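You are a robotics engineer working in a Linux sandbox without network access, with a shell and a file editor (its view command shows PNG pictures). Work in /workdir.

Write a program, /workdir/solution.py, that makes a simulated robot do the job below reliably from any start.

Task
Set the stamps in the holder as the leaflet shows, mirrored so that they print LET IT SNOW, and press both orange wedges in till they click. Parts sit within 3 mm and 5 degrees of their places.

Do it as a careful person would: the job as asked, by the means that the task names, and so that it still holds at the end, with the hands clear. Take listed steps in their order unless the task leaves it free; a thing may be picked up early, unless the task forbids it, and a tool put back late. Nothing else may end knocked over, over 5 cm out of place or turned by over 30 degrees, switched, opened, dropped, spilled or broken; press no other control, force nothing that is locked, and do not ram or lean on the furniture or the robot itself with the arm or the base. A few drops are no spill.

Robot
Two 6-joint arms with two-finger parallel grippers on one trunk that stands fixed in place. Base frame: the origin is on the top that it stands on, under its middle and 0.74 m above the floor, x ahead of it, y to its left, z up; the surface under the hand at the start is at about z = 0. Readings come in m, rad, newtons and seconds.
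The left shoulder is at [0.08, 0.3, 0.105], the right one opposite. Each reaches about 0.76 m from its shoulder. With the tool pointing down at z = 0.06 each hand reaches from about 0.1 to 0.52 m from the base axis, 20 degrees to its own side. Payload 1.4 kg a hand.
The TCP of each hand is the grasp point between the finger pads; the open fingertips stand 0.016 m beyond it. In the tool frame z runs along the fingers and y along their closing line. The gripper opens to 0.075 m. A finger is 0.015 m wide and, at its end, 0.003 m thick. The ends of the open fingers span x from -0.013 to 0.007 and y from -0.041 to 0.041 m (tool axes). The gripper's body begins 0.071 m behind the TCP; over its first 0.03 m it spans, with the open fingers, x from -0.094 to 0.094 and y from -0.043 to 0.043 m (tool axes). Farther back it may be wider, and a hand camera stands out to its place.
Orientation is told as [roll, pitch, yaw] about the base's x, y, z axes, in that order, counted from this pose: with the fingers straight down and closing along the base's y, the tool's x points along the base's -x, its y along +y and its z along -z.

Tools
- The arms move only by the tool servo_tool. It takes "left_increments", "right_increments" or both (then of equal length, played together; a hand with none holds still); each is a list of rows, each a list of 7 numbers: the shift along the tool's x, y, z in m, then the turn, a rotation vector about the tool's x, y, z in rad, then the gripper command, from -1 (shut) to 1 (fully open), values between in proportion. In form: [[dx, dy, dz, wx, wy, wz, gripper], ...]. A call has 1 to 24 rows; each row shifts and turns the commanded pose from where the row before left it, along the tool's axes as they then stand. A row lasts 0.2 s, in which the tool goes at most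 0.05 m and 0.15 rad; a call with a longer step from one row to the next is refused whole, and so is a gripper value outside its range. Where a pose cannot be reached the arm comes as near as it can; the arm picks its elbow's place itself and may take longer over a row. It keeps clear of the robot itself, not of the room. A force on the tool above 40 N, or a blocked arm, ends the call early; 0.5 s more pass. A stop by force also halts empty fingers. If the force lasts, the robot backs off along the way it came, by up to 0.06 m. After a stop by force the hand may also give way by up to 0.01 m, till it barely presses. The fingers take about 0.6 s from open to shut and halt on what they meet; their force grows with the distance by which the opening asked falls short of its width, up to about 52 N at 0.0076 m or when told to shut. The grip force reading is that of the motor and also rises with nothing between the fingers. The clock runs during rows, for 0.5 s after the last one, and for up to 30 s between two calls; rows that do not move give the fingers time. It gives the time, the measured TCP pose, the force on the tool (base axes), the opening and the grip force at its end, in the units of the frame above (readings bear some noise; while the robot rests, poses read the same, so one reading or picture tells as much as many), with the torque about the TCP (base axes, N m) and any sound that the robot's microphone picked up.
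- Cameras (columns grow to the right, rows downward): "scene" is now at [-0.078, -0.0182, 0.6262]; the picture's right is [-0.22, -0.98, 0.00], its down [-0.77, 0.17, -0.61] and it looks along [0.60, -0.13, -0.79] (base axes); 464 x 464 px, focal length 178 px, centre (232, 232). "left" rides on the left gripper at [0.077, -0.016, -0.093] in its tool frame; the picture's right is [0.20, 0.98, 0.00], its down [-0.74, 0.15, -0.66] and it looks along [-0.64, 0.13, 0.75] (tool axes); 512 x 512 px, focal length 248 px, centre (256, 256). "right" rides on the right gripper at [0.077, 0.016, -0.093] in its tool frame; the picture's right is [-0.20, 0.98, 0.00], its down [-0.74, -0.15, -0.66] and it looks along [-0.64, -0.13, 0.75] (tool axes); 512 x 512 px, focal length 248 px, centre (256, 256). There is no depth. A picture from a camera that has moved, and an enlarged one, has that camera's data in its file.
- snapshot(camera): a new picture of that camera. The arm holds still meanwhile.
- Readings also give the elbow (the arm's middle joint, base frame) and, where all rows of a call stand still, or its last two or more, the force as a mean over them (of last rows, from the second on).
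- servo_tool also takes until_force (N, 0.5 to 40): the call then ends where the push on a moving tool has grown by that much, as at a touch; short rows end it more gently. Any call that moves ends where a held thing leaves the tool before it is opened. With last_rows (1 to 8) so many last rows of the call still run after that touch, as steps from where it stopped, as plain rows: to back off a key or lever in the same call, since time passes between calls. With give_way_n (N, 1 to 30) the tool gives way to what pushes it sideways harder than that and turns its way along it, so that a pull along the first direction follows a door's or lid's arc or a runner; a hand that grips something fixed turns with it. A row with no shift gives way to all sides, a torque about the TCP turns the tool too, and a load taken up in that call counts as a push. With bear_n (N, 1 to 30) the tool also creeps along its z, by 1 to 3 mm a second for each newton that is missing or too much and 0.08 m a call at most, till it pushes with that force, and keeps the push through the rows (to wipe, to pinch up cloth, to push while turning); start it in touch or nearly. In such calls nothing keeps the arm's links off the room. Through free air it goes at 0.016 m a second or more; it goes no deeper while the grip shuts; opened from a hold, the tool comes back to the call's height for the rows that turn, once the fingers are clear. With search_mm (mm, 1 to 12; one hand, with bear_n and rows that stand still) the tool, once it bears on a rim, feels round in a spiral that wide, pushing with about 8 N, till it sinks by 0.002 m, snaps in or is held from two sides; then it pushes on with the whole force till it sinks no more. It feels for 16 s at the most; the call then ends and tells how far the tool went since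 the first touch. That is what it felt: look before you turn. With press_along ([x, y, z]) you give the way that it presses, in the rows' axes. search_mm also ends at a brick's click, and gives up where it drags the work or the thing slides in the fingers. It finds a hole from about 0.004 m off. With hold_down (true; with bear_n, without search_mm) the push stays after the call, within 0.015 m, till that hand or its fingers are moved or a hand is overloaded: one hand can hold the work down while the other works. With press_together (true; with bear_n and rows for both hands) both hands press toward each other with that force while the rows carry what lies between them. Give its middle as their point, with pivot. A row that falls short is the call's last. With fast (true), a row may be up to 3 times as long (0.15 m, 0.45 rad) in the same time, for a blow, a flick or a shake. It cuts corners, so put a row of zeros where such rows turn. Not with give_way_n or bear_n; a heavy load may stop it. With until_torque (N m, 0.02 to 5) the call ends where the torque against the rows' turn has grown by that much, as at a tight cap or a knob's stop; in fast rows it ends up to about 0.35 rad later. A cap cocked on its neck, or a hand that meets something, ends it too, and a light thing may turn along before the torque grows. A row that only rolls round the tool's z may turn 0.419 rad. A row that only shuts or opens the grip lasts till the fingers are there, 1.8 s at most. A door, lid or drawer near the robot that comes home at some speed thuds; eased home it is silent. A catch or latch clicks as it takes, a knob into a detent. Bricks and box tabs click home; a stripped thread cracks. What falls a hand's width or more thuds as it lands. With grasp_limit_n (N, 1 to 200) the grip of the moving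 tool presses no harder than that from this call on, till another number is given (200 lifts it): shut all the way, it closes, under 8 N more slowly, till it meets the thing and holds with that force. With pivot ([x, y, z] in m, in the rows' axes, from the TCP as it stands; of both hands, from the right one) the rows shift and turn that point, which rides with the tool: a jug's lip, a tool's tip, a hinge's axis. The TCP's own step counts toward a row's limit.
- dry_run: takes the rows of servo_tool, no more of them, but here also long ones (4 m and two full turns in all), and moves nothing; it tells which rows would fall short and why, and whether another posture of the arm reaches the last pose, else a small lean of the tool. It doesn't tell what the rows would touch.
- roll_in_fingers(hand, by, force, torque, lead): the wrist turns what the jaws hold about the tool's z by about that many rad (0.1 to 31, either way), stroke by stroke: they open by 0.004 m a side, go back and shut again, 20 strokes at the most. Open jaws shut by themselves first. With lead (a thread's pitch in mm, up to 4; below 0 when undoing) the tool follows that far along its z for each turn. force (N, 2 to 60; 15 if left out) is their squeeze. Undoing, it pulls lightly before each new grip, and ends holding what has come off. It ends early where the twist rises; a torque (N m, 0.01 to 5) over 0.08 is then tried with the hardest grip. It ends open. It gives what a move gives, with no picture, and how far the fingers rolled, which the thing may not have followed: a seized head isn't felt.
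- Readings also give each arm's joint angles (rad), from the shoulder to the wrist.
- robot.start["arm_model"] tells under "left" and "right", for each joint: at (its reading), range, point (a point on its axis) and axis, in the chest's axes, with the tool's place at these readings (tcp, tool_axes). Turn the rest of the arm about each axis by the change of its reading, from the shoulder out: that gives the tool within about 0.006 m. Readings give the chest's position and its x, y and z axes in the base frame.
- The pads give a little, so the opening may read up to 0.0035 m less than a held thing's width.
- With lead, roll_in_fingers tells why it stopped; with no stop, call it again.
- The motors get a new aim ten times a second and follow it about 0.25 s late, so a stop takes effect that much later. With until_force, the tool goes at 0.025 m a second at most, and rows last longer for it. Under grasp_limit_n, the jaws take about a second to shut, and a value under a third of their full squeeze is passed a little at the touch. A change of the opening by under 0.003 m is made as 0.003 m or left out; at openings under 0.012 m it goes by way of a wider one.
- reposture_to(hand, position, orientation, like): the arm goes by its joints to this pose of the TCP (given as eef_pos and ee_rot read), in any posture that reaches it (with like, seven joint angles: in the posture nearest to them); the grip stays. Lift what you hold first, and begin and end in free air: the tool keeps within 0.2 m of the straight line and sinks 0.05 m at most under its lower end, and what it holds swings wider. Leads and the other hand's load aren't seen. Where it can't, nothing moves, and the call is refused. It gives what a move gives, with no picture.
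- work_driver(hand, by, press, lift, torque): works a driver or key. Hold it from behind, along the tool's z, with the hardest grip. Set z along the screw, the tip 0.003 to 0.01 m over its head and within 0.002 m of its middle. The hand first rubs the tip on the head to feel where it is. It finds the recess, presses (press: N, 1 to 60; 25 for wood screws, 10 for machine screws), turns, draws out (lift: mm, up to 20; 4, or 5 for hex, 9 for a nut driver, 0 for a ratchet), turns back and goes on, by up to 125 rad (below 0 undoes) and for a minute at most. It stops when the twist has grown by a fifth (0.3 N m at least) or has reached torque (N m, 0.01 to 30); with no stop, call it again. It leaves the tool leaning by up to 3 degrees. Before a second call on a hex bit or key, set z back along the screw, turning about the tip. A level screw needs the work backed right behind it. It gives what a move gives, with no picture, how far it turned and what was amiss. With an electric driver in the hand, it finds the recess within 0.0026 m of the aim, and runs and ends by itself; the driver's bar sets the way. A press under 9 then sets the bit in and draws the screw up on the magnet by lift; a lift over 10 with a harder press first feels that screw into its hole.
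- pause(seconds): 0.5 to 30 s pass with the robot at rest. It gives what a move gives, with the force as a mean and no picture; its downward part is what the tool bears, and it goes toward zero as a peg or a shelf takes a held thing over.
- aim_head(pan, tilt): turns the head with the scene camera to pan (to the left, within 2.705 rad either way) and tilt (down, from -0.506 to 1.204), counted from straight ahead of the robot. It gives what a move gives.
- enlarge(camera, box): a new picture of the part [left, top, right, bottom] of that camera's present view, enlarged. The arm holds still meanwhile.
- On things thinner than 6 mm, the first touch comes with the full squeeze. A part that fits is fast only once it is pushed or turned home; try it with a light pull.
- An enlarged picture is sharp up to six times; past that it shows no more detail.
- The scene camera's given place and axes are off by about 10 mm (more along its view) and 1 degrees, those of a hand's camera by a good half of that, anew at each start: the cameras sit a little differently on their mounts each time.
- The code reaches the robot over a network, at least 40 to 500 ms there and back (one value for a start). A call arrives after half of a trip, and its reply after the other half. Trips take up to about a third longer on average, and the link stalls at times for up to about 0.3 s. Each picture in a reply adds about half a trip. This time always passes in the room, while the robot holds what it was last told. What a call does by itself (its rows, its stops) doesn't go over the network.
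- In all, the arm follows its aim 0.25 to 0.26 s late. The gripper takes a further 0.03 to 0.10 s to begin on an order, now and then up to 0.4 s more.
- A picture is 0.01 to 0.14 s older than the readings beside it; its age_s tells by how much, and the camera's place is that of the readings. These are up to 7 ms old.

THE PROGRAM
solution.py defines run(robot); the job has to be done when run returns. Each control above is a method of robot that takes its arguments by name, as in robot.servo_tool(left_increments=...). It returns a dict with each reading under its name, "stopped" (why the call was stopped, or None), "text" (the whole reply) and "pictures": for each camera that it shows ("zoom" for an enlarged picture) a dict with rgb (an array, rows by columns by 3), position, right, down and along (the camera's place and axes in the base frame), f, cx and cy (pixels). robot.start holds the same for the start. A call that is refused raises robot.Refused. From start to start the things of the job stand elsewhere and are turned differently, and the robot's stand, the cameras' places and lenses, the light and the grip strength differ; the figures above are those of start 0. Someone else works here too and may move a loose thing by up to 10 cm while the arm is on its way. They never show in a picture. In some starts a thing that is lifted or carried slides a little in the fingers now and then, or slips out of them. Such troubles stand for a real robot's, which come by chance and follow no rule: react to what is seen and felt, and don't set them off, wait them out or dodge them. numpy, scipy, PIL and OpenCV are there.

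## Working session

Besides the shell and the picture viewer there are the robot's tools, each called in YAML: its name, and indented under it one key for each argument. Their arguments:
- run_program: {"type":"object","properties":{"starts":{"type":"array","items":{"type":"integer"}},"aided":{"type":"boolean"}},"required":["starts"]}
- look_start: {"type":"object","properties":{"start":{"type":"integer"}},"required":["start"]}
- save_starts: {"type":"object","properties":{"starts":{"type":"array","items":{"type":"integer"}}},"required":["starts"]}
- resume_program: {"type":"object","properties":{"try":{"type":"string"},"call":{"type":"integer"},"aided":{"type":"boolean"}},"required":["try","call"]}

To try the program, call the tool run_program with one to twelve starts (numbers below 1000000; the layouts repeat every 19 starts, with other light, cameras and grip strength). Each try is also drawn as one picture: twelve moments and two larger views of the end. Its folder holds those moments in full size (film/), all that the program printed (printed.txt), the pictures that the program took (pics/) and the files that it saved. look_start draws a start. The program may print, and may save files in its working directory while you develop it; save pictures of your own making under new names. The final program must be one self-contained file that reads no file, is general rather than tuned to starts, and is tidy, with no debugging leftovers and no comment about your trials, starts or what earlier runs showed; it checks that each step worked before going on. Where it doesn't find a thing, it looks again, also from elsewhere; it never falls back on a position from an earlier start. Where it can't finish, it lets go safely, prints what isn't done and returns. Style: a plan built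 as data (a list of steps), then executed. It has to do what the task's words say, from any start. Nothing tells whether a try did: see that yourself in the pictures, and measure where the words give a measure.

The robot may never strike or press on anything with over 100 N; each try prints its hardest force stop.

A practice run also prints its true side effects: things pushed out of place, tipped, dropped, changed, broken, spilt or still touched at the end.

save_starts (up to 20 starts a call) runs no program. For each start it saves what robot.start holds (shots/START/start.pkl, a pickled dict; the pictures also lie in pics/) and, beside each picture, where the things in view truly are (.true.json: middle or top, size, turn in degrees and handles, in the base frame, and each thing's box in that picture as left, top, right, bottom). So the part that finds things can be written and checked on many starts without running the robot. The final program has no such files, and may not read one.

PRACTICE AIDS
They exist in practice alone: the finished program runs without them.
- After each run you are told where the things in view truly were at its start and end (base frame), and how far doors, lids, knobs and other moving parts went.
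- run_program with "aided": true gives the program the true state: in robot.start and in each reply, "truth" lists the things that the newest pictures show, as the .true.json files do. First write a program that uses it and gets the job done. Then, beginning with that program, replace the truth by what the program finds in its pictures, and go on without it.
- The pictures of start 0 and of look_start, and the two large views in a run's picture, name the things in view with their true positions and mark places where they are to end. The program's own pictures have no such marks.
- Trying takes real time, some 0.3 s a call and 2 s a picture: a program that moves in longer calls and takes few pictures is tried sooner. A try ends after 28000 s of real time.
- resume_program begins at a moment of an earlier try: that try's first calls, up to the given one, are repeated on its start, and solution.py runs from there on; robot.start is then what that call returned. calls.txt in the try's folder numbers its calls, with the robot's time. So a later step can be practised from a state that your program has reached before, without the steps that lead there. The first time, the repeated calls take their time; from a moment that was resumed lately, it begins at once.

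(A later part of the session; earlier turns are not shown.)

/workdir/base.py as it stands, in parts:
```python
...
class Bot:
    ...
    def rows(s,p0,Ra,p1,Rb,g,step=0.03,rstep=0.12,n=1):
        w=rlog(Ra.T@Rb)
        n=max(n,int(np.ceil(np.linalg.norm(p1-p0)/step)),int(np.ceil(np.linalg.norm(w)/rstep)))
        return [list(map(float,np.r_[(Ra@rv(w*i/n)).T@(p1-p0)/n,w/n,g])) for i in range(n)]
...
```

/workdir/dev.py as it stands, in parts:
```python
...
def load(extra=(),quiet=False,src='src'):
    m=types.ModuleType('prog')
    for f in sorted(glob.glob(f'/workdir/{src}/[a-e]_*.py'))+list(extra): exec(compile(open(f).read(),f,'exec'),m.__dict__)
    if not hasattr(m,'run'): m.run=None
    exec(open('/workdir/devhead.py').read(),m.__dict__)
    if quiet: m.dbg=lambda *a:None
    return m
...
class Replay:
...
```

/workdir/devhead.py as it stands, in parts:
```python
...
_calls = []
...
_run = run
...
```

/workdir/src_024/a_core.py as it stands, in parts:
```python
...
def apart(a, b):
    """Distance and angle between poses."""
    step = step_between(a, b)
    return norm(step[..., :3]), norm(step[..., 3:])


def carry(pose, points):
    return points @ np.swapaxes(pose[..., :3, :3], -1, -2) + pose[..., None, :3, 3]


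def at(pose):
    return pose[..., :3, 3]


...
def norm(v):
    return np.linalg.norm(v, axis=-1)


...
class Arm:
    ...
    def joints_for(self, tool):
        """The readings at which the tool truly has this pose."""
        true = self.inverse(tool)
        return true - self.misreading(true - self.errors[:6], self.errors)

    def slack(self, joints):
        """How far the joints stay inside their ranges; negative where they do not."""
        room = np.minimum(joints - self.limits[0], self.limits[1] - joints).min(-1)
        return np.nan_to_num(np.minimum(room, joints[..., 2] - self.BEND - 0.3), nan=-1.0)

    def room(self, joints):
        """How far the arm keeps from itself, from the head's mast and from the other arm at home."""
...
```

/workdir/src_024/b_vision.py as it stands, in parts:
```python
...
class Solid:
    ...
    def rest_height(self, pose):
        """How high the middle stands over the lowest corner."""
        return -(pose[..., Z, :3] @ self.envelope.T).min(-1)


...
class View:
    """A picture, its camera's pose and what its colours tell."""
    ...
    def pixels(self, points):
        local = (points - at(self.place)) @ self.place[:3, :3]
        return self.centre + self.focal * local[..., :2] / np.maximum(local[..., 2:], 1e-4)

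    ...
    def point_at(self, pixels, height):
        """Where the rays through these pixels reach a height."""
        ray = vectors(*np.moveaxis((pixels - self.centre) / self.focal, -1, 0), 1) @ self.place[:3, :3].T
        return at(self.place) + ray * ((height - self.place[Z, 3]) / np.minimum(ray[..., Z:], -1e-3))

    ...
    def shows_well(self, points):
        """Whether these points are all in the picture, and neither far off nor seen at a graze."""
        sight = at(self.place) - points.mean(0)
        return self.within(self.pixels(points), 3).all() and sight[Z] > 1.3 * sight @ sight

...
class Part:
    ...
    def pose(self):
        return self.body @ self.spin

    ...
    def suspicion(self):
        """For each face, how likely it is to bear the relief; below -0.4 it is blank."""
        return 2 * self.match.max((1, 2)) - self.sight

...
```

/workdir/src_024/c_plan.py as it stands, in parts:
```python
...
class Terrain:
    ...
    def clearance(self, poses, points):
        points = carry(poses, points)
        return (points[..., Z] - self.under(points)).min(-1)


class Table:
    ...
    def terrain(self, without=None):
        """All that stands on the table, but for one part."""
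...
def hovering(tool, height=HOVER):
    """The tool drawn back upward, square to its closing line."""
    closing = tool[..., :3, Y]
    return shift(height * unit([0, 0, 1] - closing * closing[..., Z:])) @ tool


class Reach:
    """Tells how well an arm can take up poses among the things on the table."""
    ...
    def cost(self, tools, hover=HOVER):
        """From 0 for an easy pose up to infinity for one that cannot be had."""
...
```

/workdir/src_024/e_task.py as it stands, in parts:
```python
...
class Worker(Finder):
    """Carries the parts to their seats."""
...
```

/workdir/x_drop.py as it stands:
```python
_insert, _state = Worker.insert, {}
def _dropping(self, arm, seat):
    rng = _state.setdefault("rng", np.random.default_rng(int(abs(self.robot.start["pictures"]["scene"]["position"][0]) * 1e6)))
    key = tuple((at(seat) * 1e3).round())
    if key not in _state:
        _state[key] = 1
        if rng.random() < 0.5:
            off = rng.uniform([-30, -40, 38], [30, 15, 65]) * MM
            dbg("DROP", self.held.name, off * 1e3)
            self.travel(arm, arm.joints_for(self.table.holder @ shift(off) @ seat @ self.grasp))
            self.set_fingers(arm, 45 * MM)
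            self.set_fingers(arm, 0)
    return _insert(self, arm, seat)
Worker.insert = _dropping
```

View /workdir/runs/024_start153/film.png

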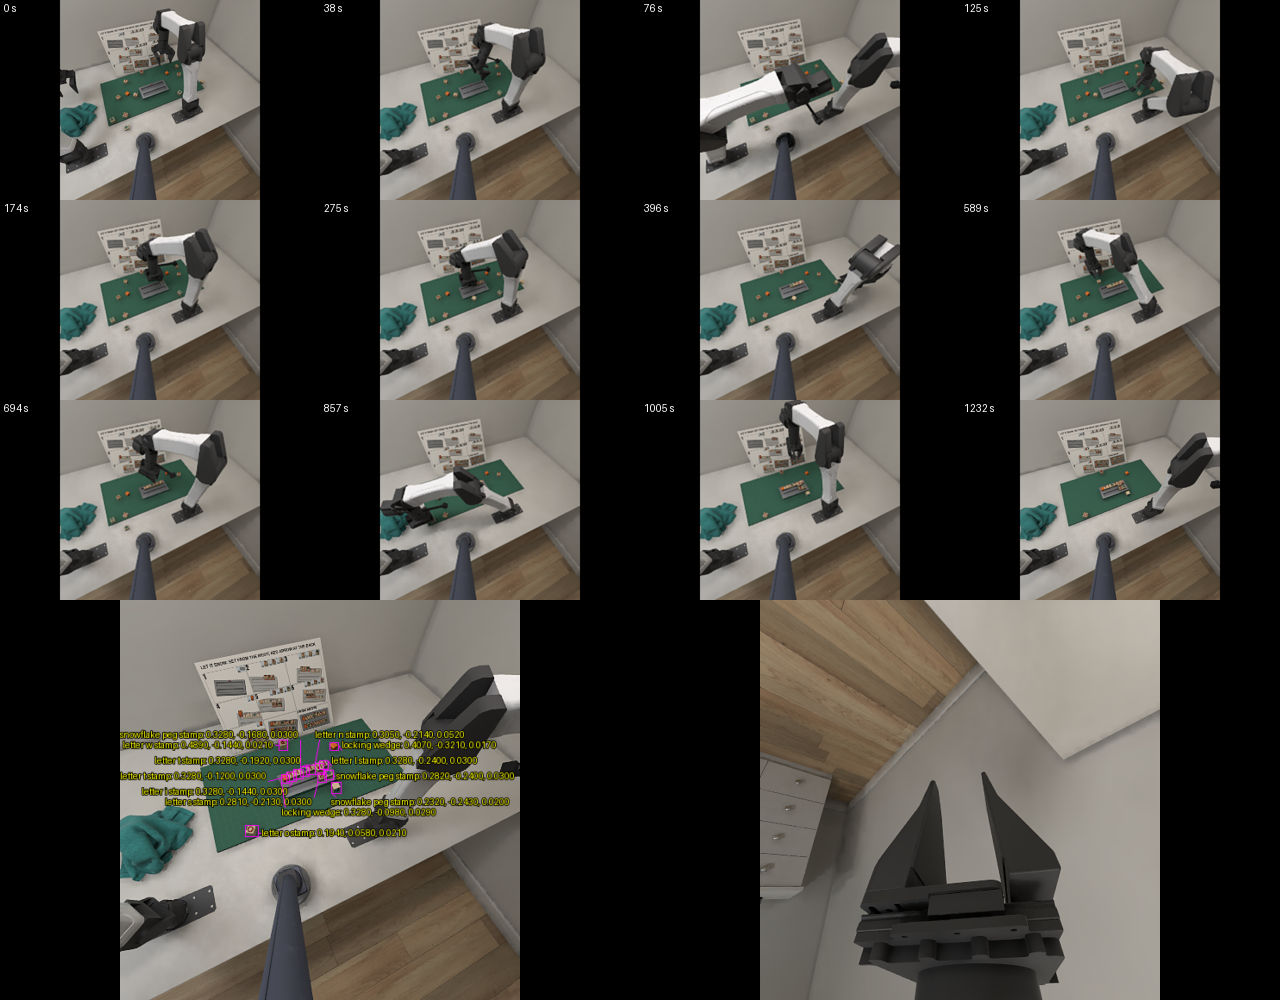

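```bash
cd /workdir; cat t7.py; awk -F'[][]' '$2>=362 && $2<=380' runs/024_start153/notes.txt | cut -c1-200 | grep -v "  play\|  off" | head -50
```

```text
from dev import *
st,calls=log(sys.argv[1]);ims=[]
for n in eval(sys.argv[2]):
    r=unpack(calls[n-1][2])
    if 'pictures' not in r or not r['pictures']: continue
    rgb=np.clip(255*(list(r['pictures'].values())[0]['rgb']/255.)**0.75,0,255).astype(np.uint8).copy()
    cv2.putText(rgb,str(n),(5,25),0,0.8,(255,255,0),2);ims.append(rgb)
sheet(ims,int(sys.argv[3]) if len(sys.argv)>3 else 3,'pics/calls.png',int(sys.argv[4]) if len(sys.argv)>4 else 400)
[362]   floor [ 0.32 -1.72  1.08  0.42 -0.1  -0.08]
[365]   holder 0.984 [ 0.69  0.71 -0.11  0.58 -0.16  0.13]
[366]   seated T [0.98 0.24 0.66 0.26] 0.977
[366] ===== set wedge in row 1
[368]   seated L [0.99 0.46 0.24 0.45] 0.988
[368]   seated E [0.96 0.53 0.73 0.56] 0.960
[368]   seated T [0.96 0.23 0.66 0.27] 0.963
[368]   seated * [0.89 0.73 0.89 0.73] 0.894
[368]   seated I [0.93 0.21 0.93 0.21] 0.926
[368]   seated T [0.93 0.22 0.64 0.24] 0.934
[368]  part? wedge 0.769 [346.55   8.01  18.7 ]
[368]   moved [ 0.75 -2.68  2.84  0.    0.15 -0.  ]
[368]   is wedge [0. 0. 0.] up [-0. -0. -1.] yaw -61.018
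[368] PICK wedge right 1.331 [ 398.24 -311.65   46.52] tilt 16.103 skew 0.000
[371]  part? wedge 1.168 [ 404.69 -323.74   18.  ]
[371]   moved new
[371]   is wedge [0. 0. 0.] up [0. 1. 0.] yaw -72.963
[371]   gone wedge
[371] MISHAP the part is not where it was
[374]   seated L [0.98 0.48 0.24 0.41] 0.975
[374]   seated E [0.95 0.52 0.71 0.55] 0.946
[374]   seated T [0.95 0.22 0.68 0.26] 0.954
[374]   seated * [0.89 0.74 0.89 0.74] 0.892
[374]   seated I [0.96 0.21 0.96 0.21] 0.957
[374]   seated T [0.58 0.   0.39 0.1 ] 0.576
[374]  part? wedge 0.899 [341.93   0.12  25.97]
[374]   moved [-7.87  4.66 -7.27  0.    0.   -1.6 ]
[374]   is wedge [0. 0. 0.] up [ 0.  1. -0.] yaw -59.420
[376]   seated T [0.97 0.23 0.67 0.25] 0.973
[376]  part? stamp 0.818 [ 349.6  -382.33   28.33]
[376] PICK wedge right 2.085 [347.5   -9.32  39.76] tilt -45.000 skew 0.000
[379]  part? wedge 1.085 [344.23  11.62  19.98]
[379]   moved [ 7.83 -6.   -8.73 -0.   -3.22 -0.  ]
[379]   is wedge [0. 0. 0.] up [ 0.  1. -0.] yaw -62.636
[379]  part? stamp 0.941 [335.41  70.4   24.81]
[379]   moved [ 1.69 -1.1  -1.52  0.   -0.    0.42]
[379]   is S [0.97 0.92 0.78] up [-0.  0.  1.] yaw -159.313
[379]  part? stamp 0.608 [196.13 142.15  23.24]
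```

```bash
cd /workdir; awk -F'[][]' '$2>=515' runs/024_start153/notes.txt | cut -c1-200 | grep -v "  play\|  off" | grep -v "part? .* 0\.[0-6]" | head -40; echo ...; tail -22 runs/024_start153/notes.txt | cut -c1-200 | grep -v "  play\|  off"
```

```text
 [inf inf]] 0
[515]   grasp 1.232 [ 0.6   0.19 20.47] [ 1.38  0.   18.88] [-0.03 -0.57  0.02]
[515] DROP N [ 24.   -24.25  49.25]
[518] MISHAP the part slipped out
[523]   seated * [0.88 0.69 0.88 0.69] 0.876
[523]   seated S [0.96 0.43 0.92 0.42] 0.959
[524] leads 0
[525] leads 0
[528] leads 0
[529] leads 0
[532] leads 0
[536] leads 0
[538] leads 0
[540] leads 0
[542] leads 0
[544] leads 0
[546] leads 0
[548] leads 0
[550] leads 0
[552] leads 0
[554] leads 0
[556] leads 0
[558] leads 0
[560] leads 0
[564] leads 1
[573] leads 0
[575]  part? stamp 0.977 [ 230.46 -245.39   24.17]
[575]   moved [-1.89 -2.25  0.6   0.1   0.   -0.  ]
[575]   is * [0.88 0.88 0.75] up [1. 0. 0.] yaw 50.586
[575]  part? stamp -0.013 [ 486.36 -145.63   17.64]
[576] leads 0
[577] leads 0
[580] leads 0
[581] leads 0
[584] leads 0
[588] leads 0
[590] leads 0
[592] leads 0
[594] leads 0
[597] leads 0
...
[633] leads 0
[635] leads 0
[637] leads 0
[639] leads 0
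[641] leads 0
[643] leads 0
[645] leads 1
[647]  part? stamp 0.806 [ 308.4  -185.9    26.83]
[647]   moved new
[647]   is N [0.79 0.79 0.74] up [-0.14  0.67  0.73] yaw -84.483
[647] PICK N right inf [ 311.34 -196.07   40.92] tilt -42.209 skew 0.000
[649] cpu 149.188
```

```bash
cd /workdir; for r in runs/0{1[5-9],2}*_start*; do n=$(grep -c "slipped out" $r/notes.txt); d=$(grep -c "DROP" $r/notes.txt); echo -n "$(basename $r):$n/$d "; done; echo; awk -F'[][]' '$2>=719 && $2<=735' runs/024_start155/notes.txt | cut -c1-220 | head -40
```

```text
015_start3:/ 016_start3:/ 017_start3:/ 018_start3:/ 019_start100:0/0 019_start101:0/0 019_start102:0/0 019_start105:0/0 020_start0:0/0 021_start106:0/0 021_start109:0/0 021_start110:1/0 021_start111:0/0 021_start118:0/0 021_start121:0/0 022_start118:0/0 023_start133:0/0 023_start134:3/3 023_start135:6/5 023_start136:4/4 024_start152:9/9 024_start153:5/5 024_start154:5/5 024_start155:7/6 
[719]   play right 1 t 1409.500 [192.25 -94.38  38.12] F [-0.6, -0.9, -1.1] w 0.034  
[720]   play right 4 t 1410.800 [193.63 -92.54  69.27] F [-0.9, 2.1, -0.7] w 0.034  
[720]   off [-0.26 -2.29  0.85  0.02 -0.09  0.08]
[720] PICK wedge left 3.702 [283.29 -34.59  48.09] tilt 1.147 skew 0.000
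[721]   play right 24 t 1418.800 [ 223.77 -533.89  158.14] F [-2.3, 2.3, -2.0] w 0.034  
[722]   play right 17 t 1422.800 [-115.28 -541.23  240.25] F [0.0, -0.8, 0.2] w 0.034  
[723]   play left 24 t 1428.200 [403.06 118.07 116.12] F [-4.4, 3.9, -2.3] w 0.034  
[724]   play left 8 t 1430.300 [281.4  -32.25  82.55] F [-2.6, 2.9, -1.5] w 0.034  
[725]  part? wedge 1.014 [277.53 -34.75  29.73]
[725]   moved [-2.19 -2.72 -0.56  0.74  0.36 -0.89]
[725]   is wedge [0. 0. 0.] up [-0.6   0.8   0.05] yaw -96.851
[726]   play left 3 t 1431.900 [278.94 -32.39  74.67] F [0.2, 0.6, 1.1] w 0.034  
[726]   off [ 1.42  0.29 -0.31 -0.06 -0.13  0.4 ]
[727]   play left 8 t 1434.100 [277.96 -33.6   48.92] F [-1.8, 2.0, -0.2] w 0.034  
[727]   off [ 2.3   0.29 -0.5  -0.17 -0.02  0.4 ]
[728]   play left 1 t 1435.100 [277.95 -34.    48.81] F [-0.4, -0.2, 0.2] w 0.022  
[729]   play left 5 t 1436.500 [276.35 -31.61  85.81] F [-0.7, 1.4, -1.7] w 0.000 stopped in row 5 (left hand): the held thing left the tool; the commanded pose is now the measured one ['stopped in row 5 (left hand): the
[729] MISHAP the part slipped out
[730]   play left 13 t 1439.700 [352.73 304.02 242.93] F [2.6, 0.1, 1.2] w 0.000  
[731]   play left 14 t 1443.100 [284.35 -23.86 108.85] F [1.8, -2.6, 1.7] w 0.034  
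[732]  part? wedge 0.565 [274.07 -25.79  50.77]
[733]   play left 20 t 1449.700 [267.41 -29.59 105.58] F [1.4, -2.3, 0.2] w 0.034  
[734]  part? wedge 0.992 [282.26 -37.58  29.2 ]
[734]   moved new
[734]   is wedge [0. 0. 0.] up [-0.5   0.87  0.01] yaw -89.567
[734] PICK wedge right 3.653 [284.23 -37.37  46.7 ] tilt -0.072 skew 0.000
[735]   play left 24 t 1459.700 [ 25.17 605.82 222.64] F [0.5, 1.6, -0.2] w 0.034  grep: runs/015_start3/notes.txt: No such file or directory
grep: runs/015_start3/notes.txt: No such file or directory
grep: runs/016_start3/notes.txt: No such file or directory
grep: runs/016_start3/notes.txt: No such file or directory
grep: runs/017_start3/notes.txt: No such file or directory
grep: runs/017_start3/notes.txt: No such file or directory
grep: runs/018_start3/notes.txt: No such file or directory
grep: runs/018_start3/notes.txt: No such file or directory
```

```bash
cd /workdir; for r in runs/024_start15{3,4}; do echo $r; grep -A1 "part? wedge" $r/notes.txt | grep -v "^--" | paste - - | cut -c1-150 | grep moved | head -22; done
```

```text
runs/024_start153
[53]  part? wedge 1.284 [ 406.14 -324.4    17.64]	[53]   moved new
[63]   moved new	[67]  part? wedge 0.606 [342.89  10.95  20.54]
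[285]   moved [-6.82  7.32 -9.46 -0.    0.84 -0.  ]	[287]  part? wedge 0.919 [343.99   5.57  22.34]
[305]   moved [  4.1    6.26 -13.62 -41.89  19.11  28.87]	[328]  part? wedge 1.086 [ 405.73 -318.41   17.86]
[368]   moved [ 0.75 -2.68  2.84  0.    0.15 -0.  ]	[371]  part? wedge 1.168 [ 404.69 -323.74   18.  ]
[371]   moved new	[374]  part? wedge 0.899 [341.93   0.12  25.97]
[374]   moved [-7.87  4.66 -7.27  0.    0.   -1.6 ]	[379]  part? wedge 1.085 [344.23  11.62  19.98]
[379]   moved [ 7.83 -6.   -8.73 -0.   -3.22 -0.  ]	[393]  part? wedge 1.227 [263.38 -29.45  23.37]
[393]   moved [-2.44  4.79  0.24  0.    0.   -0.04]	[404]  part? wedge 0.507 [414.06 -91.26  18.62]
[406]   moved new	[411]  part? wedge 1.134 [413.84 -92.61  22.81]
[411]   moved [ 6.7   3.63 -4.64  0.    0.   -1.01]	[456]  part? wedge 0.213 [ 403.23 -318.02   19.4 ]
runs/024_start154
[46]  part? wedge 1.079 [ 441.55 -282.82   18.87]	[46]   moved new
[52]  part? wedge 1.157 [ 498.88 -215.52   18.67]	[52]   moved new
[204]  part? wedge 0.908 [ 488.47 -211.7    25.34]	[204]   moved [-9.86  6.68 -5.08 -0.    0.41  0.  ]
[235]  part? wedge 0.858 [ 434.69 -263.44   28.59]	[235]   moved new
[312]  part? wedge 1.116 [ 442.04 -283.24   19.46]	[312]   moved [-0.57  0.59 -0.31  0.   -0.39  0.  ]
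[317]  part? wedge 1.192 [ 498.51 -216.52   17.9 ]	[317]   moved [ 9.32 -7.45  6.09  0.   -1.68 -0.  ]
[331]  part? wedge 1.215 [268.86  24.68  23.18]	[331]   moved [-1.63  4.33  1.05 -0.    0.   -0.34]
[344]  part? wedge 1.022 [ 427.42 -106.08   27.18]	[344]   moved new
[346]  part? wedge 1.100 [ 433.28 -103.49   22.15]	[346]   moved [ 5.03  6.31  1.16 -0.15 -0.   -0.  ]
[363]  part? wedge 1.243 [270.58  25.49  20.9 ]	[363]   moved [ 0.37  2.54  2.01 -0.3   0.    0.  ]
[379]  part? wedge 1.196 [275.03  27.97  23.59]	[379]   moved [ 0.9   0.22  2.42  0.    0.   -0.13]
[703]  part? wedge 1.128 [ 442.29 -283.74   19.01]	[703]   moved [-0.34 -0.45 -0.45  0.    0.61  0.  ]
[719]  part? wedge 1.287 [ 201.32 -114.82   19.28]	[719]   moved [ 2.77  1.31 -1.11 -0.   -0.07 -0.  ]
[735]  part? wedge 1.197 [ 202.27 -108.5    22.77]	[735]   moved [ 2.55  1.24  0.79 -0.    0.   -0.07]
```

```bash
cd /workdir; awk -F'[][]' '$2>=185 && $2<=250' runs/024_start152/notes.txt | cut -c1-160 | grep -v "  play\|  off" | grep -v "part? .* -\?0\.[0-6]" | head -70
```

```text
[186]   floor [ 0.43 -1.5   1.18  0.33 -0.29 -0.16]
[189]   holder 0.958 [ 0.14 -1.85  0.23  0.07  0.1  -0.06]
[190]   seated L [0.97 0.45 0.25 0.46] 0.968
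[190] ===== set E in row 1
[190] PICK None right 6.558 [ 164.91 -347.93   32.67] tilt 25.000 skew -36.000
[193]  part? stamp 0.871 [ 153.78 -342.21   21.38]
[193]   moved [3.73 4.86 3.19 1.01 7.75 5.36]
[193]   is None [0.08 0.07 0.06] up [ 0.99 -0.09  0.14] yaw 18.138
[193] MISHAP the part needs another grip
[197]   seated L [0.91 0.49 0.23 0.39] 0.910
[197]  part? stamp 0.945 [430.01 -29.08  27.87]
[197]   moved [-6.89  2.67  5.8  -0.   -0.   -2.14]
[197]   is W [0.94 0.71 0.67] up [-0. -0.  1.] yaw -51.454
[197]  part? wedge 0.792 [478.59  -5.35  27.28]
[197]   moved [12.22  7.41 -2.97  0.    1.97 -0.  ]
[197]   is wedge [0. 0. 0.] up [-0.  1.  0.] yaw 85.048
[198] leads 1
[199] leads 1
[201]  part? stamp 1.189 [ 295.57 -377.07   22.68]
[201]   moved new
[201]   is N [0.97 0.97 0.69] up [-0.  0.  1.] yaw -12.106
[201] PICK None right 4.931 [ 154.13 -353.29   35.07] tilt 32.026 skew 24.000
[203]  part? stamp 0.737 [ 184.29 -297.36   20.91]
[203]  part? stamp 0.925 [ 153.69 -343.97   17.5 ]
[203]   moved [-4.1  -0.03  1.18 -1.05 -1.87  0.49]
[203]   is None [0.04 0.03 0.  ] up [0.99 0.1  0.1 ] yaw 28.355
[203] MISHAP the part needs another grip
[207]   seated L [0.92 0.49 0.22 0.39] 0.918
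[207]  part? stamp 0.983 [430.35 -28.6   27.54]
[207]   moved [ 0.56  0.17 -0.33  0.    0.    0.52]
[207]   is W [0.94 0.71 0.67] up [-0. -0.  1.] yaw -50.934
[207]  part? wedge 0.821 [474.71  -6.54  29.8 ]
[207]   moved [ 3.76  2.52 -1.52 -0.    0.02 -0.  ]
[207]   is wedge [0. 0. 0.] up [-0.  1.  0.] yaw 85.071
[207] PICK None right 6.528 [ 157.04 -345.52   34.72] tilt 4.069 skew -36.000
[209]  part? stamp 0.960 [ 151.5  -339.2    20.58]
[209]   moved [ 3.8   3.14 -3.58 -0.12 -5.83 -5.9 ]
[209]   is None [0.02 0.01 0.  ] up [ 1. -0.  0.] yaw 82.961
[209] MISHAP the part needs another grip
[213]   seated L [0.96 0.49 0.24 0.4 ] 0.962
[213]  part? stamp 0.762 [309.04  54.28  21.19]
[213]   moved [ 0.91 -0.35 -4.83  0.    0.   -0.74]
[213]   is S [0.97 0.92 0.77] up [0. 0. 1.] yaw -235.926
[213]  part? stamp 0.756 [305.62 101.95  27.  ]
[213]   moved [-3.39 -6.21 -0.21  0.    0.   -3.06]
[213]   is * [0.76 0.76 0.68] up [-0.  0.  1.] yaw 14.482
[213]  part? stamp 0.891 [428.69 -34.89  30.94]
[213]   moved [-5.25 -3.84  3.4   0.   -0.   -0.05]
[213]   is W [0.94 0.71 0.67] up [0. 0. 1.] yaw -50.986
[213] PICK None right 8.676 [ 153.6  -345.31   36.96] tilt 15.000 skew 36.000
[215]  part? stamp 0.834 [ 153.16 -341.95   14.92]
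[215]   moved [-5.66 -2.39  2.14  0.51 -0.    0.  ]
[215]   is None [0.01 0.   0.  ] up [ 1. -0.  0.] yaw -209.822
[215]  part? stamp 0.807 [ 183.64 -296.53   23.06]
[215] MISHAP the part needs another grip
[219]   seated L [0.99 0.47 0.25 0.45] 0.986
[219]  part? stamp 0.708 [238.07 108.11  21.49]
[219] PICK None right 7.675 [ 160.26 -351.21   28.11] tilt 35.000 skew -36.000
[221]  part? stamp 0.917 [ 154.04 -342.91   16.23]
[221]   moved [ 1.32 -1.12  0.68 -0.23 -0.   -0.  ]
[221]   is None [0.02 0.02 0.  ] up [1. 0. 0.] yaw 43.682
[221] MISHAP the part needs another grip
[225]   seated L [0.96 0.48 0.24 0.41] 0.965
[225]  part? stamp 0.746 [308.75  54.91  20.01]
[225]  part? stamp 0.754 [305.17 102.15  26.24]
[225]   moved [-0.38  0.31 -0.76 -0.    0.   -0.14]
[225]   is * [0.78 0.78 0.68] up [-0.  0.  1.] yaw 14.339
[225]  part? stamp 0.907 [426.99 -36.13  31.92]
[225]   moved [-2.1   0.1   0.98 -0.    0.    0.56]
[225]   is W [0.94 0.71 0.67] up [-0.  0.  1.] yaw -50.428
```

```bash
cd /workdir; awk -F'[][]' '$2>=226 && $2<=330' runs/024_start152/notes.txt | cut -c1-160 | grep "PICK\|PUT\|MISHAP\|is None\|is E\|=====\|landed\|part? stamp .* *\[ *1[45]" | head -60; awk -F'[][]' '$2<190' runs/024_start152/notes.txt | cut -c1-160 | grep -A2 "part? stamp .* *\[ *1[45]"; python3 t7.py 024_start152 "[193,203,209,215,221,227,233,238]" 4 380
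```

```text
[227]  part? stamp 1.006 [ 150.91 -340.83   18.56]
[227]   is None [0.01 0.   0.  ] up [1. 0. 0.] yaw 81.880
[227] MISHAP the part needs another grip
[231] PICK None right 9.643 [ 158.   -350.1    31.74] tilt 35.000 skew -36.000
[233]  part? stamp 0.954 [ 153.82 -343.61   16.11]
[233]   is None [0.03 0.02 0.  ] up [ 0.99 -0.06  0.12] yaw 10.450
[233] MISHAP the part needs another grip
[236] PICK None right 6.907 [ 154.51 -354.87   29.65] tilt 33.088 skew 24.000
[238]  part? stamp 0.895 [ 153.2  -342.92   17.44]
[238]   is None [0.02 0.02 0.  ] up [ 1. -0.  0.] yaw -180.030
[238] MISHAP the part needs another grip
[242] PICK None right 8.399 [ 155.32 -349.03   33.82] tilt 15.000 skew 36.000
[244]  part? stamp 0.914 [ 153.07 -341.75   16.05]
[244]   is None [0.01 0.01 0.  ] up [ 1. -0.  0.] yaw -259.106
[249] PUT 3.336 [ 0.21 -0.15  0.01] 15.000
[254]   landed [ 0.8   0.33 -4.23 -0.33 -0.03  0.31]
[259]   is None [0.03 0.03 0.03] up [ 1. -0. -0.] yaw -91.042
[263]   is E [0.95 0.76 0.75] up [-0.  1.  0.] yaw 24.895
[263] PICK E right 3.140 [ 213.86 -151.81   41.02] tilt -0.000 skew 0.000
[267]   is E [0.95 0.76 0.75] up [ 0.  1. -0.] yaw 23.872
[272] PUT 3.140 [ 0.21 -0.15  0.01] -0.000
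[276]   landed [ 0.59 -0.47 -2.52  0.2   0.03  0.02]
[278] PICK E right 1.849 [ 201.73 -143.43   34.74] tilt 40.000 skew 0.000
[280]   is E [0.95 0.76 0.75] up [ 0.  1. -0.] yaw -209.578
[285] PUT 1.496 [ 0.21 -0.15  0.01] -45.000
[290]   landed [-0.99 -0.43 -1.95 -0.14  0.03 -0.26]
[292] PICK E right -0.000 [ 209.47 -149.     40.32] tilt -0.000 skew 0.000
[295]   is E [0.97 0.76 0.75] up [-0.  0.  1.] yaw -29.764
[313] ===== set T in row 1
[313] PICK T right 0.829 [390.18  61.52  41.65] tilt -20.000 skew 0.000
[320] PUT 1.206 [ 0.42 -0.12  0.01] -20.000
[324]   landed [-0.25 -0.37 -0.89  0.31  0.21  0.3 ]
[326] PICK T right 0.000 [ 422.48 -113.12   38.62] tilt 0.000 skew 0.000
[47]  part? stamp 0.897 [ 153.4  -342.67   17.58]
[47]   moved new
[47]   is None [0.02 0.02 0.  ] up [1. 0. 0.] yaw -55.507
--
[51]  part? stamp 0.539 [ 154.43 -341.38   15.92]
[52]   play right 14 t 125.400 [439.36 -28.55  92.73] F [-4.1, -3.3, -1.0] w 0.034  
[53]  part? stamp 1.199 [436.87 -27.9   23.7 ]
--
[104]  part? stamp 0.986 [ 151.5  -340.44   19.84]
[104]   moved [ 2.26  2.46 -1.58  0.13 -0.    0.  ]
[104]   is None [0.01 0.01 0.  ] up [1. 0. 0.] yaw -95.416
--
[108]  part? stamp 0.889 [ 159.37 -340.57   17.65]
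[108]   moved [-2.19 -7.58 -2.13 -0.36 -0.   -0.  ]
[108]   is None [0.01 0.01 0.  ] up [1. 0. 0.] yaw -92.976
```

View /workdir/pics/calls.png

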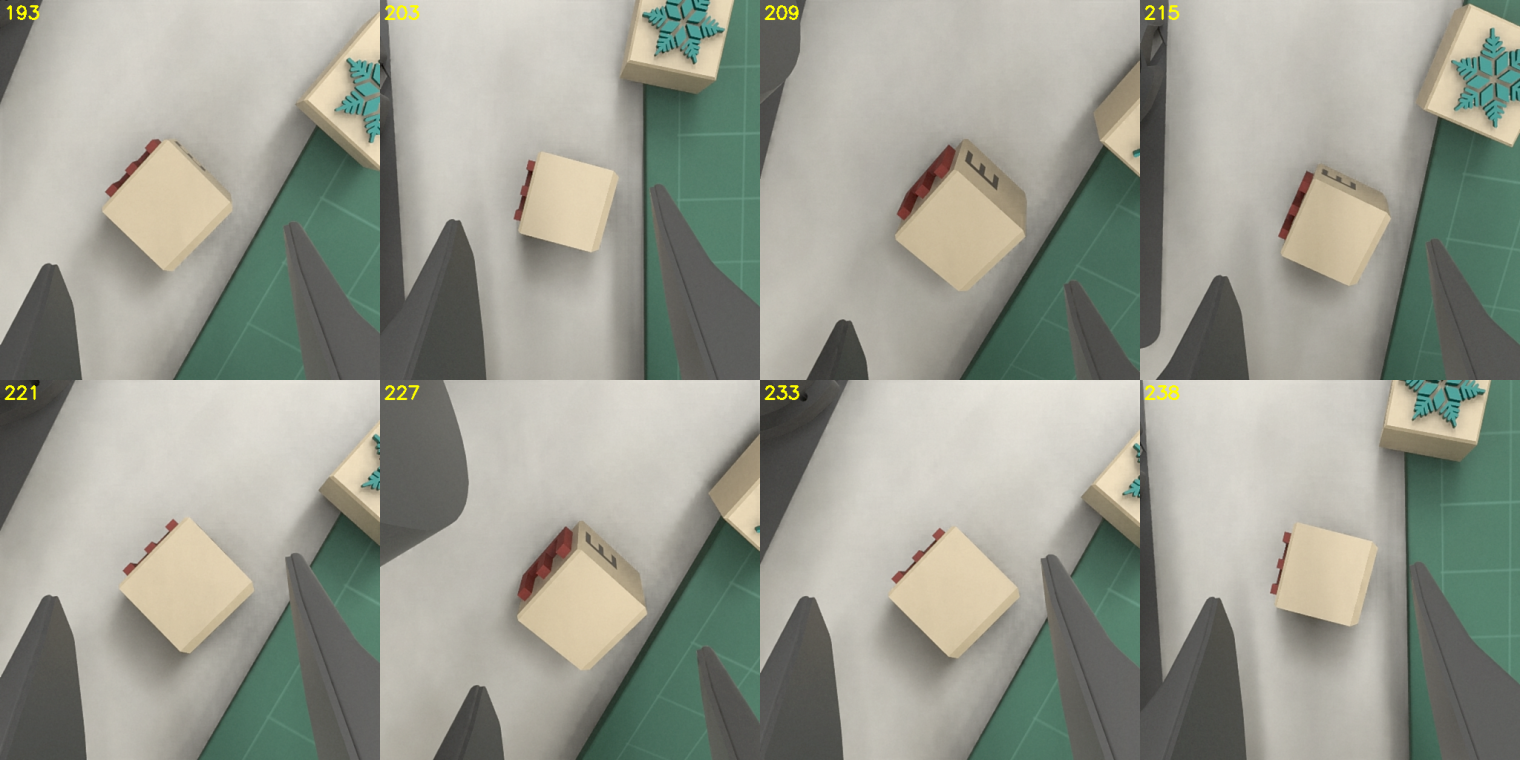

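```bash
cd /workdir; cat dev.py; cat mkdata.py; cat t2.py | head -50
```

```text
import glob,pickle,types,sys,numpy as np,cv2
np.set_printoptions(precision=2,suppress=True,linewidth=180)
def load(extra=(),quiet=False,src='src'):
    m=types.ModuleType('prog')
    for f in sorted(glob.glob(f'/workdir/{src}/[a-e]_*.py'))+list(extra): exec(compile(open(f).read(),f,'exec'),m.__dict__)
    if not hasattr(m,'run'): m.run=None
    exec(open('/workdir/devhead.py').read(),m.__dict__)
    if quiet: m.dbg=lambda *a:None
    return m
def log(run):
    start,calls=pickle.load(open(glob.glob(f'/workdir/runs/{run}*/log.pkl')[0],'rb'))
    return start,calls
def unpack(r):
    if 'pictures' not in r: return r
    return {**r,'pictures':{c:{**p,'rgb':cv2.imdecode(p['rgb'],1)} for c,p in r['pictures'].items()}}
class End(BaseException): pass
class Replay:
    class Refused(Exception): pass
    def __init__(s,run,m,stop=None): s.start,s.calls=log(run); s.i=0; s.m=m; s.stop=stop or len(s.calls)
    def __getattr__(s,name):
        def call(**k):
            if s.i>=s.stop: raise End('end of log')
            n,kk,r=s.calls[s.i]; s.i+=1; s.m._calls.append(0)
            if n!=name: raise End(f'diverged at {s.i}: {name} vs {n}')
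            if 'refused' in r: raise s.Refused(r['refused'])
            return unpack(r)
        return call
def draw(m,view,rgb,solid,pose,col=(0,255,255),k=1):
    for g in solid.edges(view,pose):
        for u in view.pixels(m.carry(pose,g[0])): cv2.circle(rgb,(int(u[0]*k),int(u[1]*k)),1,col,-1)
def sheet(ims,cols,out,size=None):
    if size: ims=[cv2.resize(i,(size,size),interpolation=cv2.INTER_AREA) for i in ims]
    ims=list(ims)+[0*ims[0]]*(-len(ims)%cols)
    cv2.imwrite(out,np.vstack([np.hstack(ims[i:i+cols]) for i in range(0,len(ims),cols)])[...,::-1])
# collect every examined view of some runs, replayed with the source they were made with
from dev import *
import os; m=load(extra=os.environ.get('EXTRA','').split(),quiet=True,src=sys.argv[1])
vi=m.View.__init__
def init(s,p,place,g): vi(s,p,place,g); s.raw=({**p,'rgb':cv2.imencode('.png',p['rgb'])[1]},place,g)
m.View.__init__=init
ex=m.Finder.examine
for run in sys.argv[2:]:
    m._calls.clear();D=[];m.__dict__.get('_state',{}).clear()
    def examine(s,v):
        t=s.table
        before=[(p.solid is m.WEDGE_SOLID,{k:np.copy(x) if isinstance(x,np.ndarray) else x for k,x in p.__dict__.items() if k not in('solid','looks')}) for p in t.parts]
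        seen=ex(s,v)
        D.append(dict(run=run,call=len(m._calls),raw=v.raw,holder=t.holder,board=t.board,before=before,seen=[(p.name,p.pose) for p in seen]))
        return seen
    m.Finder.examine=examine
    try: m._run(Replay(run,m))
    except End as e: print(e)
    print(run,len(D),len(m._calls));pickle.dump(D,open(f'data/{run}.pkl','wb'))
from dev import *
import time,json
m=load();globals().update({k:v for k,v in m.__dict__.items() if k[0]!='_'})
m.dbg=lambda *a:None
def truth(s):
    th={}
    for f in glob.glob(f'shots/{s}/pics/*.true.json'):
        for t in json.load(open(f))['things']: th[(t['name'],tuple(t['centre']))]=t
    return list(th.values())
rng=np.random.default_rng(int(sys.argv[2]) if len(sys.argv)>2 else 0)
ims=[]
for s in eval(sys.argv[1]):
    st=pickle.load(open(f'shots/{s}/start.pkl','rb'));arms=[Arm(h,st) for h in('right','left')]
    p=st['pictures']['scene'];v=View(p,reported_camera(p),white_balance([p]));tb=Table(arms)
    H=v.find_holder();th=truth(s)
    hy=[t for t in th if 'shirt' in t['name']][0]['centre']
    tb.holder=shift(hy[0]+.022,hy[1]-.499,HOLDER_TOP)
    print(s,'holder',None if H is None else step_between(tb.holder,H)*1e3)
    tb.lay_out(v)
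    c=at(tb.holder)[:2]+[.04,0];found=tb.board.copy()
    for t in th:
        if 'size' in t and max(t['size'])<.03:
            w='wedge' in t['name'];R=turn(Z,(t['yaw']+90)*DEG)
            if t['tilt']==90: R=R@FACES[1 if w else rng.integers(1,5)]
            elif t['tilt']: R=turn(Y,-t['tilt']*DEG)@R
            P=Part(WEDGE_SOLID if w else STAMP_SOLID,shift(np.array(t['centre'])-[0,0,.001*(t['tilt']<90)])@R)
            P.name=WEDGE if w else '*' if 'snow' in t['name'] else t['name'][7].upper();tb.parts.append(P)
    ims.append(cv2.cvtColor(np.uint8(np.clip(tb.terrain().heights[560:160:-1,900:100:-1],0,.15)**.5*650),cv2.COLOR_GRAY2RGB)[::2,::2])
    out=[];t0=time.time()
    for r,row in enumerate(ROWS):
        for i,name in enumerate(row):
            c=[P for P in tb.loose() if P.name==name]
            if not c: out.append(name+'?');continue
            P=min(c,key=lambda P:norm(at(P.pose)-at(tb.holder)))
            seat=shift(SLOT_X[r],-SLOT_HALF[1]+.012+.024*i-(.003 if i==6 else 0),-SLOT_DEPTH+.012);txt=name[0]+':'
            for k in range(6):
                R=Route(tb,P,seat);cost,arm,tool,skew=R.first_grip();R.tries*=skew==0;P.put(swivelled(P.pose,skew));txt+='~%d'%(skew/DEG) if skew else ''
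                if not np.isfinite(cost): txt+='FAIL%s'%at(P.pose).round(3);break
                g=np.linalg.inv(P.pose)@tool;tl=lambda T:round(np.arcsin(T[Z,X])/DEG)
                txt+='%s%+d'%(arm.side[0],tl(tool)) if tl(tool) else arm.side[0]
                if k==0:c0=cost
                goal=R.goal(arm,g)
                if goal is not None: txt+='>%s(%.1f)'%(tl(goal@g) or '',c0);break
                _,spot,ap=R.stopover(arm,g);pose=level(ap@np.linalg.inv(g));P.put(moved_to(pose,spot+[0,0,P.solid.rest_height(pose)]));txt+='>%s,'%(tl(ap) or '')
            P.put(tb.holder@seat);P.seat=seat;out.append(txt)
    print('   ',*out,'%.0fs'%(time.time()-t0),flush=True)
sheet(ims,4,'pics/a.png')
```

```bash
cd /workdir; cat > t33.py <<'E'
# why does aim_grip reject? replay
from dev import *
import os
m=load(extra=os.environ.get('EXTRA','').split(),quiet=True,src=sys.argv[1])
ag=m.Worker.aim_grip
def aim(s,arm,part,tool):
    e,b,n=part.pose,part.body,part.name
    try: return ag(s,arm,part,tool)
    except m.Mishap as x:
        t=part.pose@np.linalg.inv(e)@tool; t2=part.body@np.linalg.inv(b)@tool
        R=m.Reach(s.table,arm,part,s.opening[arm])
        def info(t):
            j=arm.joints_for(np.array([t,m.hovering(t)]))
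            return 'cost %.1f slack %.2f tips %.1f bulk %.1f room %.1f'%(R.cost(t),arm.slack(j).min(),R.terrain.clearance(t,R.tips)*1e3,R.roomy.clearance(t,R.bulk)*1e3,arm.room(j).min()*1e3)
        print(len(m._calls),x,n,part.name,'turn %.0f body %.0f'%(m.apart(part.pose,e)[1]/m.DEG,m.apart(part.body,b)[1]/m.DEG),'| plan',info(tool),'| new',info(t2),part.suspicion().round(2),flush=True)
        raise
m.Worker.aim_grip=aim
try: m._run(Replay(sys.argv[2],m,int(sys.argv[3])))
except End as e: print(e)
E
EXTRA=x_drop.py python3 t33.py src_024 024_start152 400
```

```text
193 the part needs another grip None None turn 91 body 9 | plan cost 0.5 slack 0.15 tips 5.5 bulk 23.3 room 15.9 | new cost 0.5 slack 0.17 tips 9.8 bulk 31.2 room 14.2 [ 0.    0.    0.   -0.84  0.   -0.8 ]
203 the part needs another grip None None turn 89 body 2 | plan cost 1.0 slack 0.13 tips 13.6 bulk 21.9 room 11.0 | new cost 1.1 slack 0.14 tips 8.8 bulk 15.2 room 7.7 [ 0.    0.    0.   -0.91  0.   -0.8 ]
209 the part needs another grip None None turn 180 body 8 | plan cost 0.6 slack 0.24 tips 7.6 bulk 13.2 room 12.3 | new cost 2.4 slack 0.19 tips 12.7 bulk 17.1 room 16.5 [ 0.    0.    0.   -0.86  0.   -0.8 ]
215 the part needs another grip None None turn 179 body 1 | plan cost 0.7 slack 0.19 tips 14.0 bulk 33.0 room 10.8 | new cost 0.4 slack 0.21 tips 8.3 bulk 27.4 room 15.2 [ 0.    0.    0.   -0.94  0.   -0.8 ]
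221 the part needs another grip None None turn 180 body 0 | plan cost 3.1 slack 0.10 tips 2.8 bulk 7.6 room 15.5 | new cost 3.0 slack 0.09 tips 4.1 bulk 9.0 room 16.3 [ 0.    0.    0.   -0.96  0.   -0.8 ]
227 the part needs another grip None None turn 180 body 0 | plan cost 3.1 slack 0.26 tips 8.6 bulk 24.9 room 3.7 | new cost inf slack 0.24 tips 18.5 bulk 27.2 room 1.9 [ 0.   0.   0.  -0.9  0.  -0.8]
233 the part needs another grip None None turn 90 body 8 | plan cost 5.1 slack 0.08 tips 8.6 bulk 11.3 room 14.0 | new cost 4.5 slack 0.13 tips 4.3 bulk 17.4 room 19.0 [ 0.    0.    0.   -0.94  0.   -0.8 ]
238 the part needs another grip None None turn 8 body 8 | plan cost 2.9 slack 0.14 tips 8.3 bulk 14.0 room 9.9 | new cost inf slack 0.10 tips 6.9 bulk -0.9 room 10.0 [ 0.    0.    0.   -0.96  0.   -0.8 ]
372 the part needs another grip * * turn 21 body 21 | plan cost 0.0 slack 0.21 tips 8.8 bulk 36.0 room 152.0 | new cost inf slack -0.07 tips 8.4 bulk 26.3 room 120.7 [ 1.34  0.   -0.9   0.   -0.78  0.  ]
377 the part needs another grip * * turn 13 body 13 | plan cost 0.0 slack 0.18 tips 12.4 bulk 40.0 room 153.1 | new cost 0.6 slack 0.06 tips 1.8 bulk 27.5 room 150.9 [ 1.34  0.   -0.96  0.   -0.78  0.  ]
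end of log
```

```bash
cd /workdir; cat > t34.py <<'E'
# far-view position error: raw vs put on the ground
from dev import *
import os,json
m=load(extra=os.environ.get('EXTRA','').split(),quiet=True,src=sys.argv[1])
fp=m.View.find_part;rows=[]
def truth(s):
    th={}
    for f in glob.glob(f'shots/{s}/pics/*.true.json'):
        for t in json.load(open(f))['things']:
            if 'size' in t and max(t['size'])<.03: th[tuple(t['centre'])]=1
    return np.array(list(th))
def find(v,mask,point,grounds,hints):
    solid,score,pose=fp(v,mask,point,grounds,hints)
    if score>.75 and len(grounds)==1 and v.shows_well(m.carry(pose,solid.corners)):
        p=m.at(pose);q=v.point_at(v.pixels(p),grounds[0]+solid.rest_height(pose))
        t=T[m.norm(T-q).argmin()]
        if m.norm(t-q)<.025: rows.append((m.norm(p-m.at(v.place)),m.norm(p-t)*1e3,m.norm(q-t)*1e3,solid is m.WEDGE_SOLID))
    return solid,score,pose
m.View.find_part=find
for run in sys.argv[2:]:
    T=truth(int(run.split('start')[1])%19);m._calls.clear();m.__dict__.get('_state',{}).clear()
    try: m._run(Replay(run,m,420))
    except End as e: print(e)
r=np.array(rows)
for a,b in((0,.15),(.15,.2),(.2,.25),(.25,.32),(.32,.4),(.4,1)):
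    k=(r[:,0]>a)&(r[:,0]<=b)
    if k.any(): print(a,b,k.sum(),'raw med/90',np.percentile(r[k,1],[50,90]),'ground',np.percentile(r[k,2],[50,90]))
E
(EXTRA=x_drop.py python3 t34.py src_024 024_start152 024_start153 > o1.txt 2>&1 &  EXTRA=x_drop.py python3 t34.py src_024 024_start154 024_start155 > o2.txt 2>&1; wait); cat o1.txt o2.txt
```

```text
end of log
end of log
0.15 0.2 31 raw med/90 [ 7.13 10.88] ground [ 7.06 12.55]
0.2 0.25 2 raw med/90 [7.65 9.99] ground [11.06 14.68]
0.25 0.32 10 raw med/90 [12.5  17.06] ground [10.28 11.29]
0.32 0.4 13 raw med/90 [11.99 20.28] ground [ 9.53 11.21]
end of log
end of log
0.15 0.2 39 raw med/90 [6.58 9.88] ground [6.63 9.71]
0.2 0.25 5 raw med/90 [4.68 5.89] ground [1.99 3.73]
0.25 0.32 2 raw med/90 [ 9.6  10.06] ground [3.71 3.78]
0.32 0.4 7 raw med/90 [12.88 20.13] ground [ 5.56 10.72]
```

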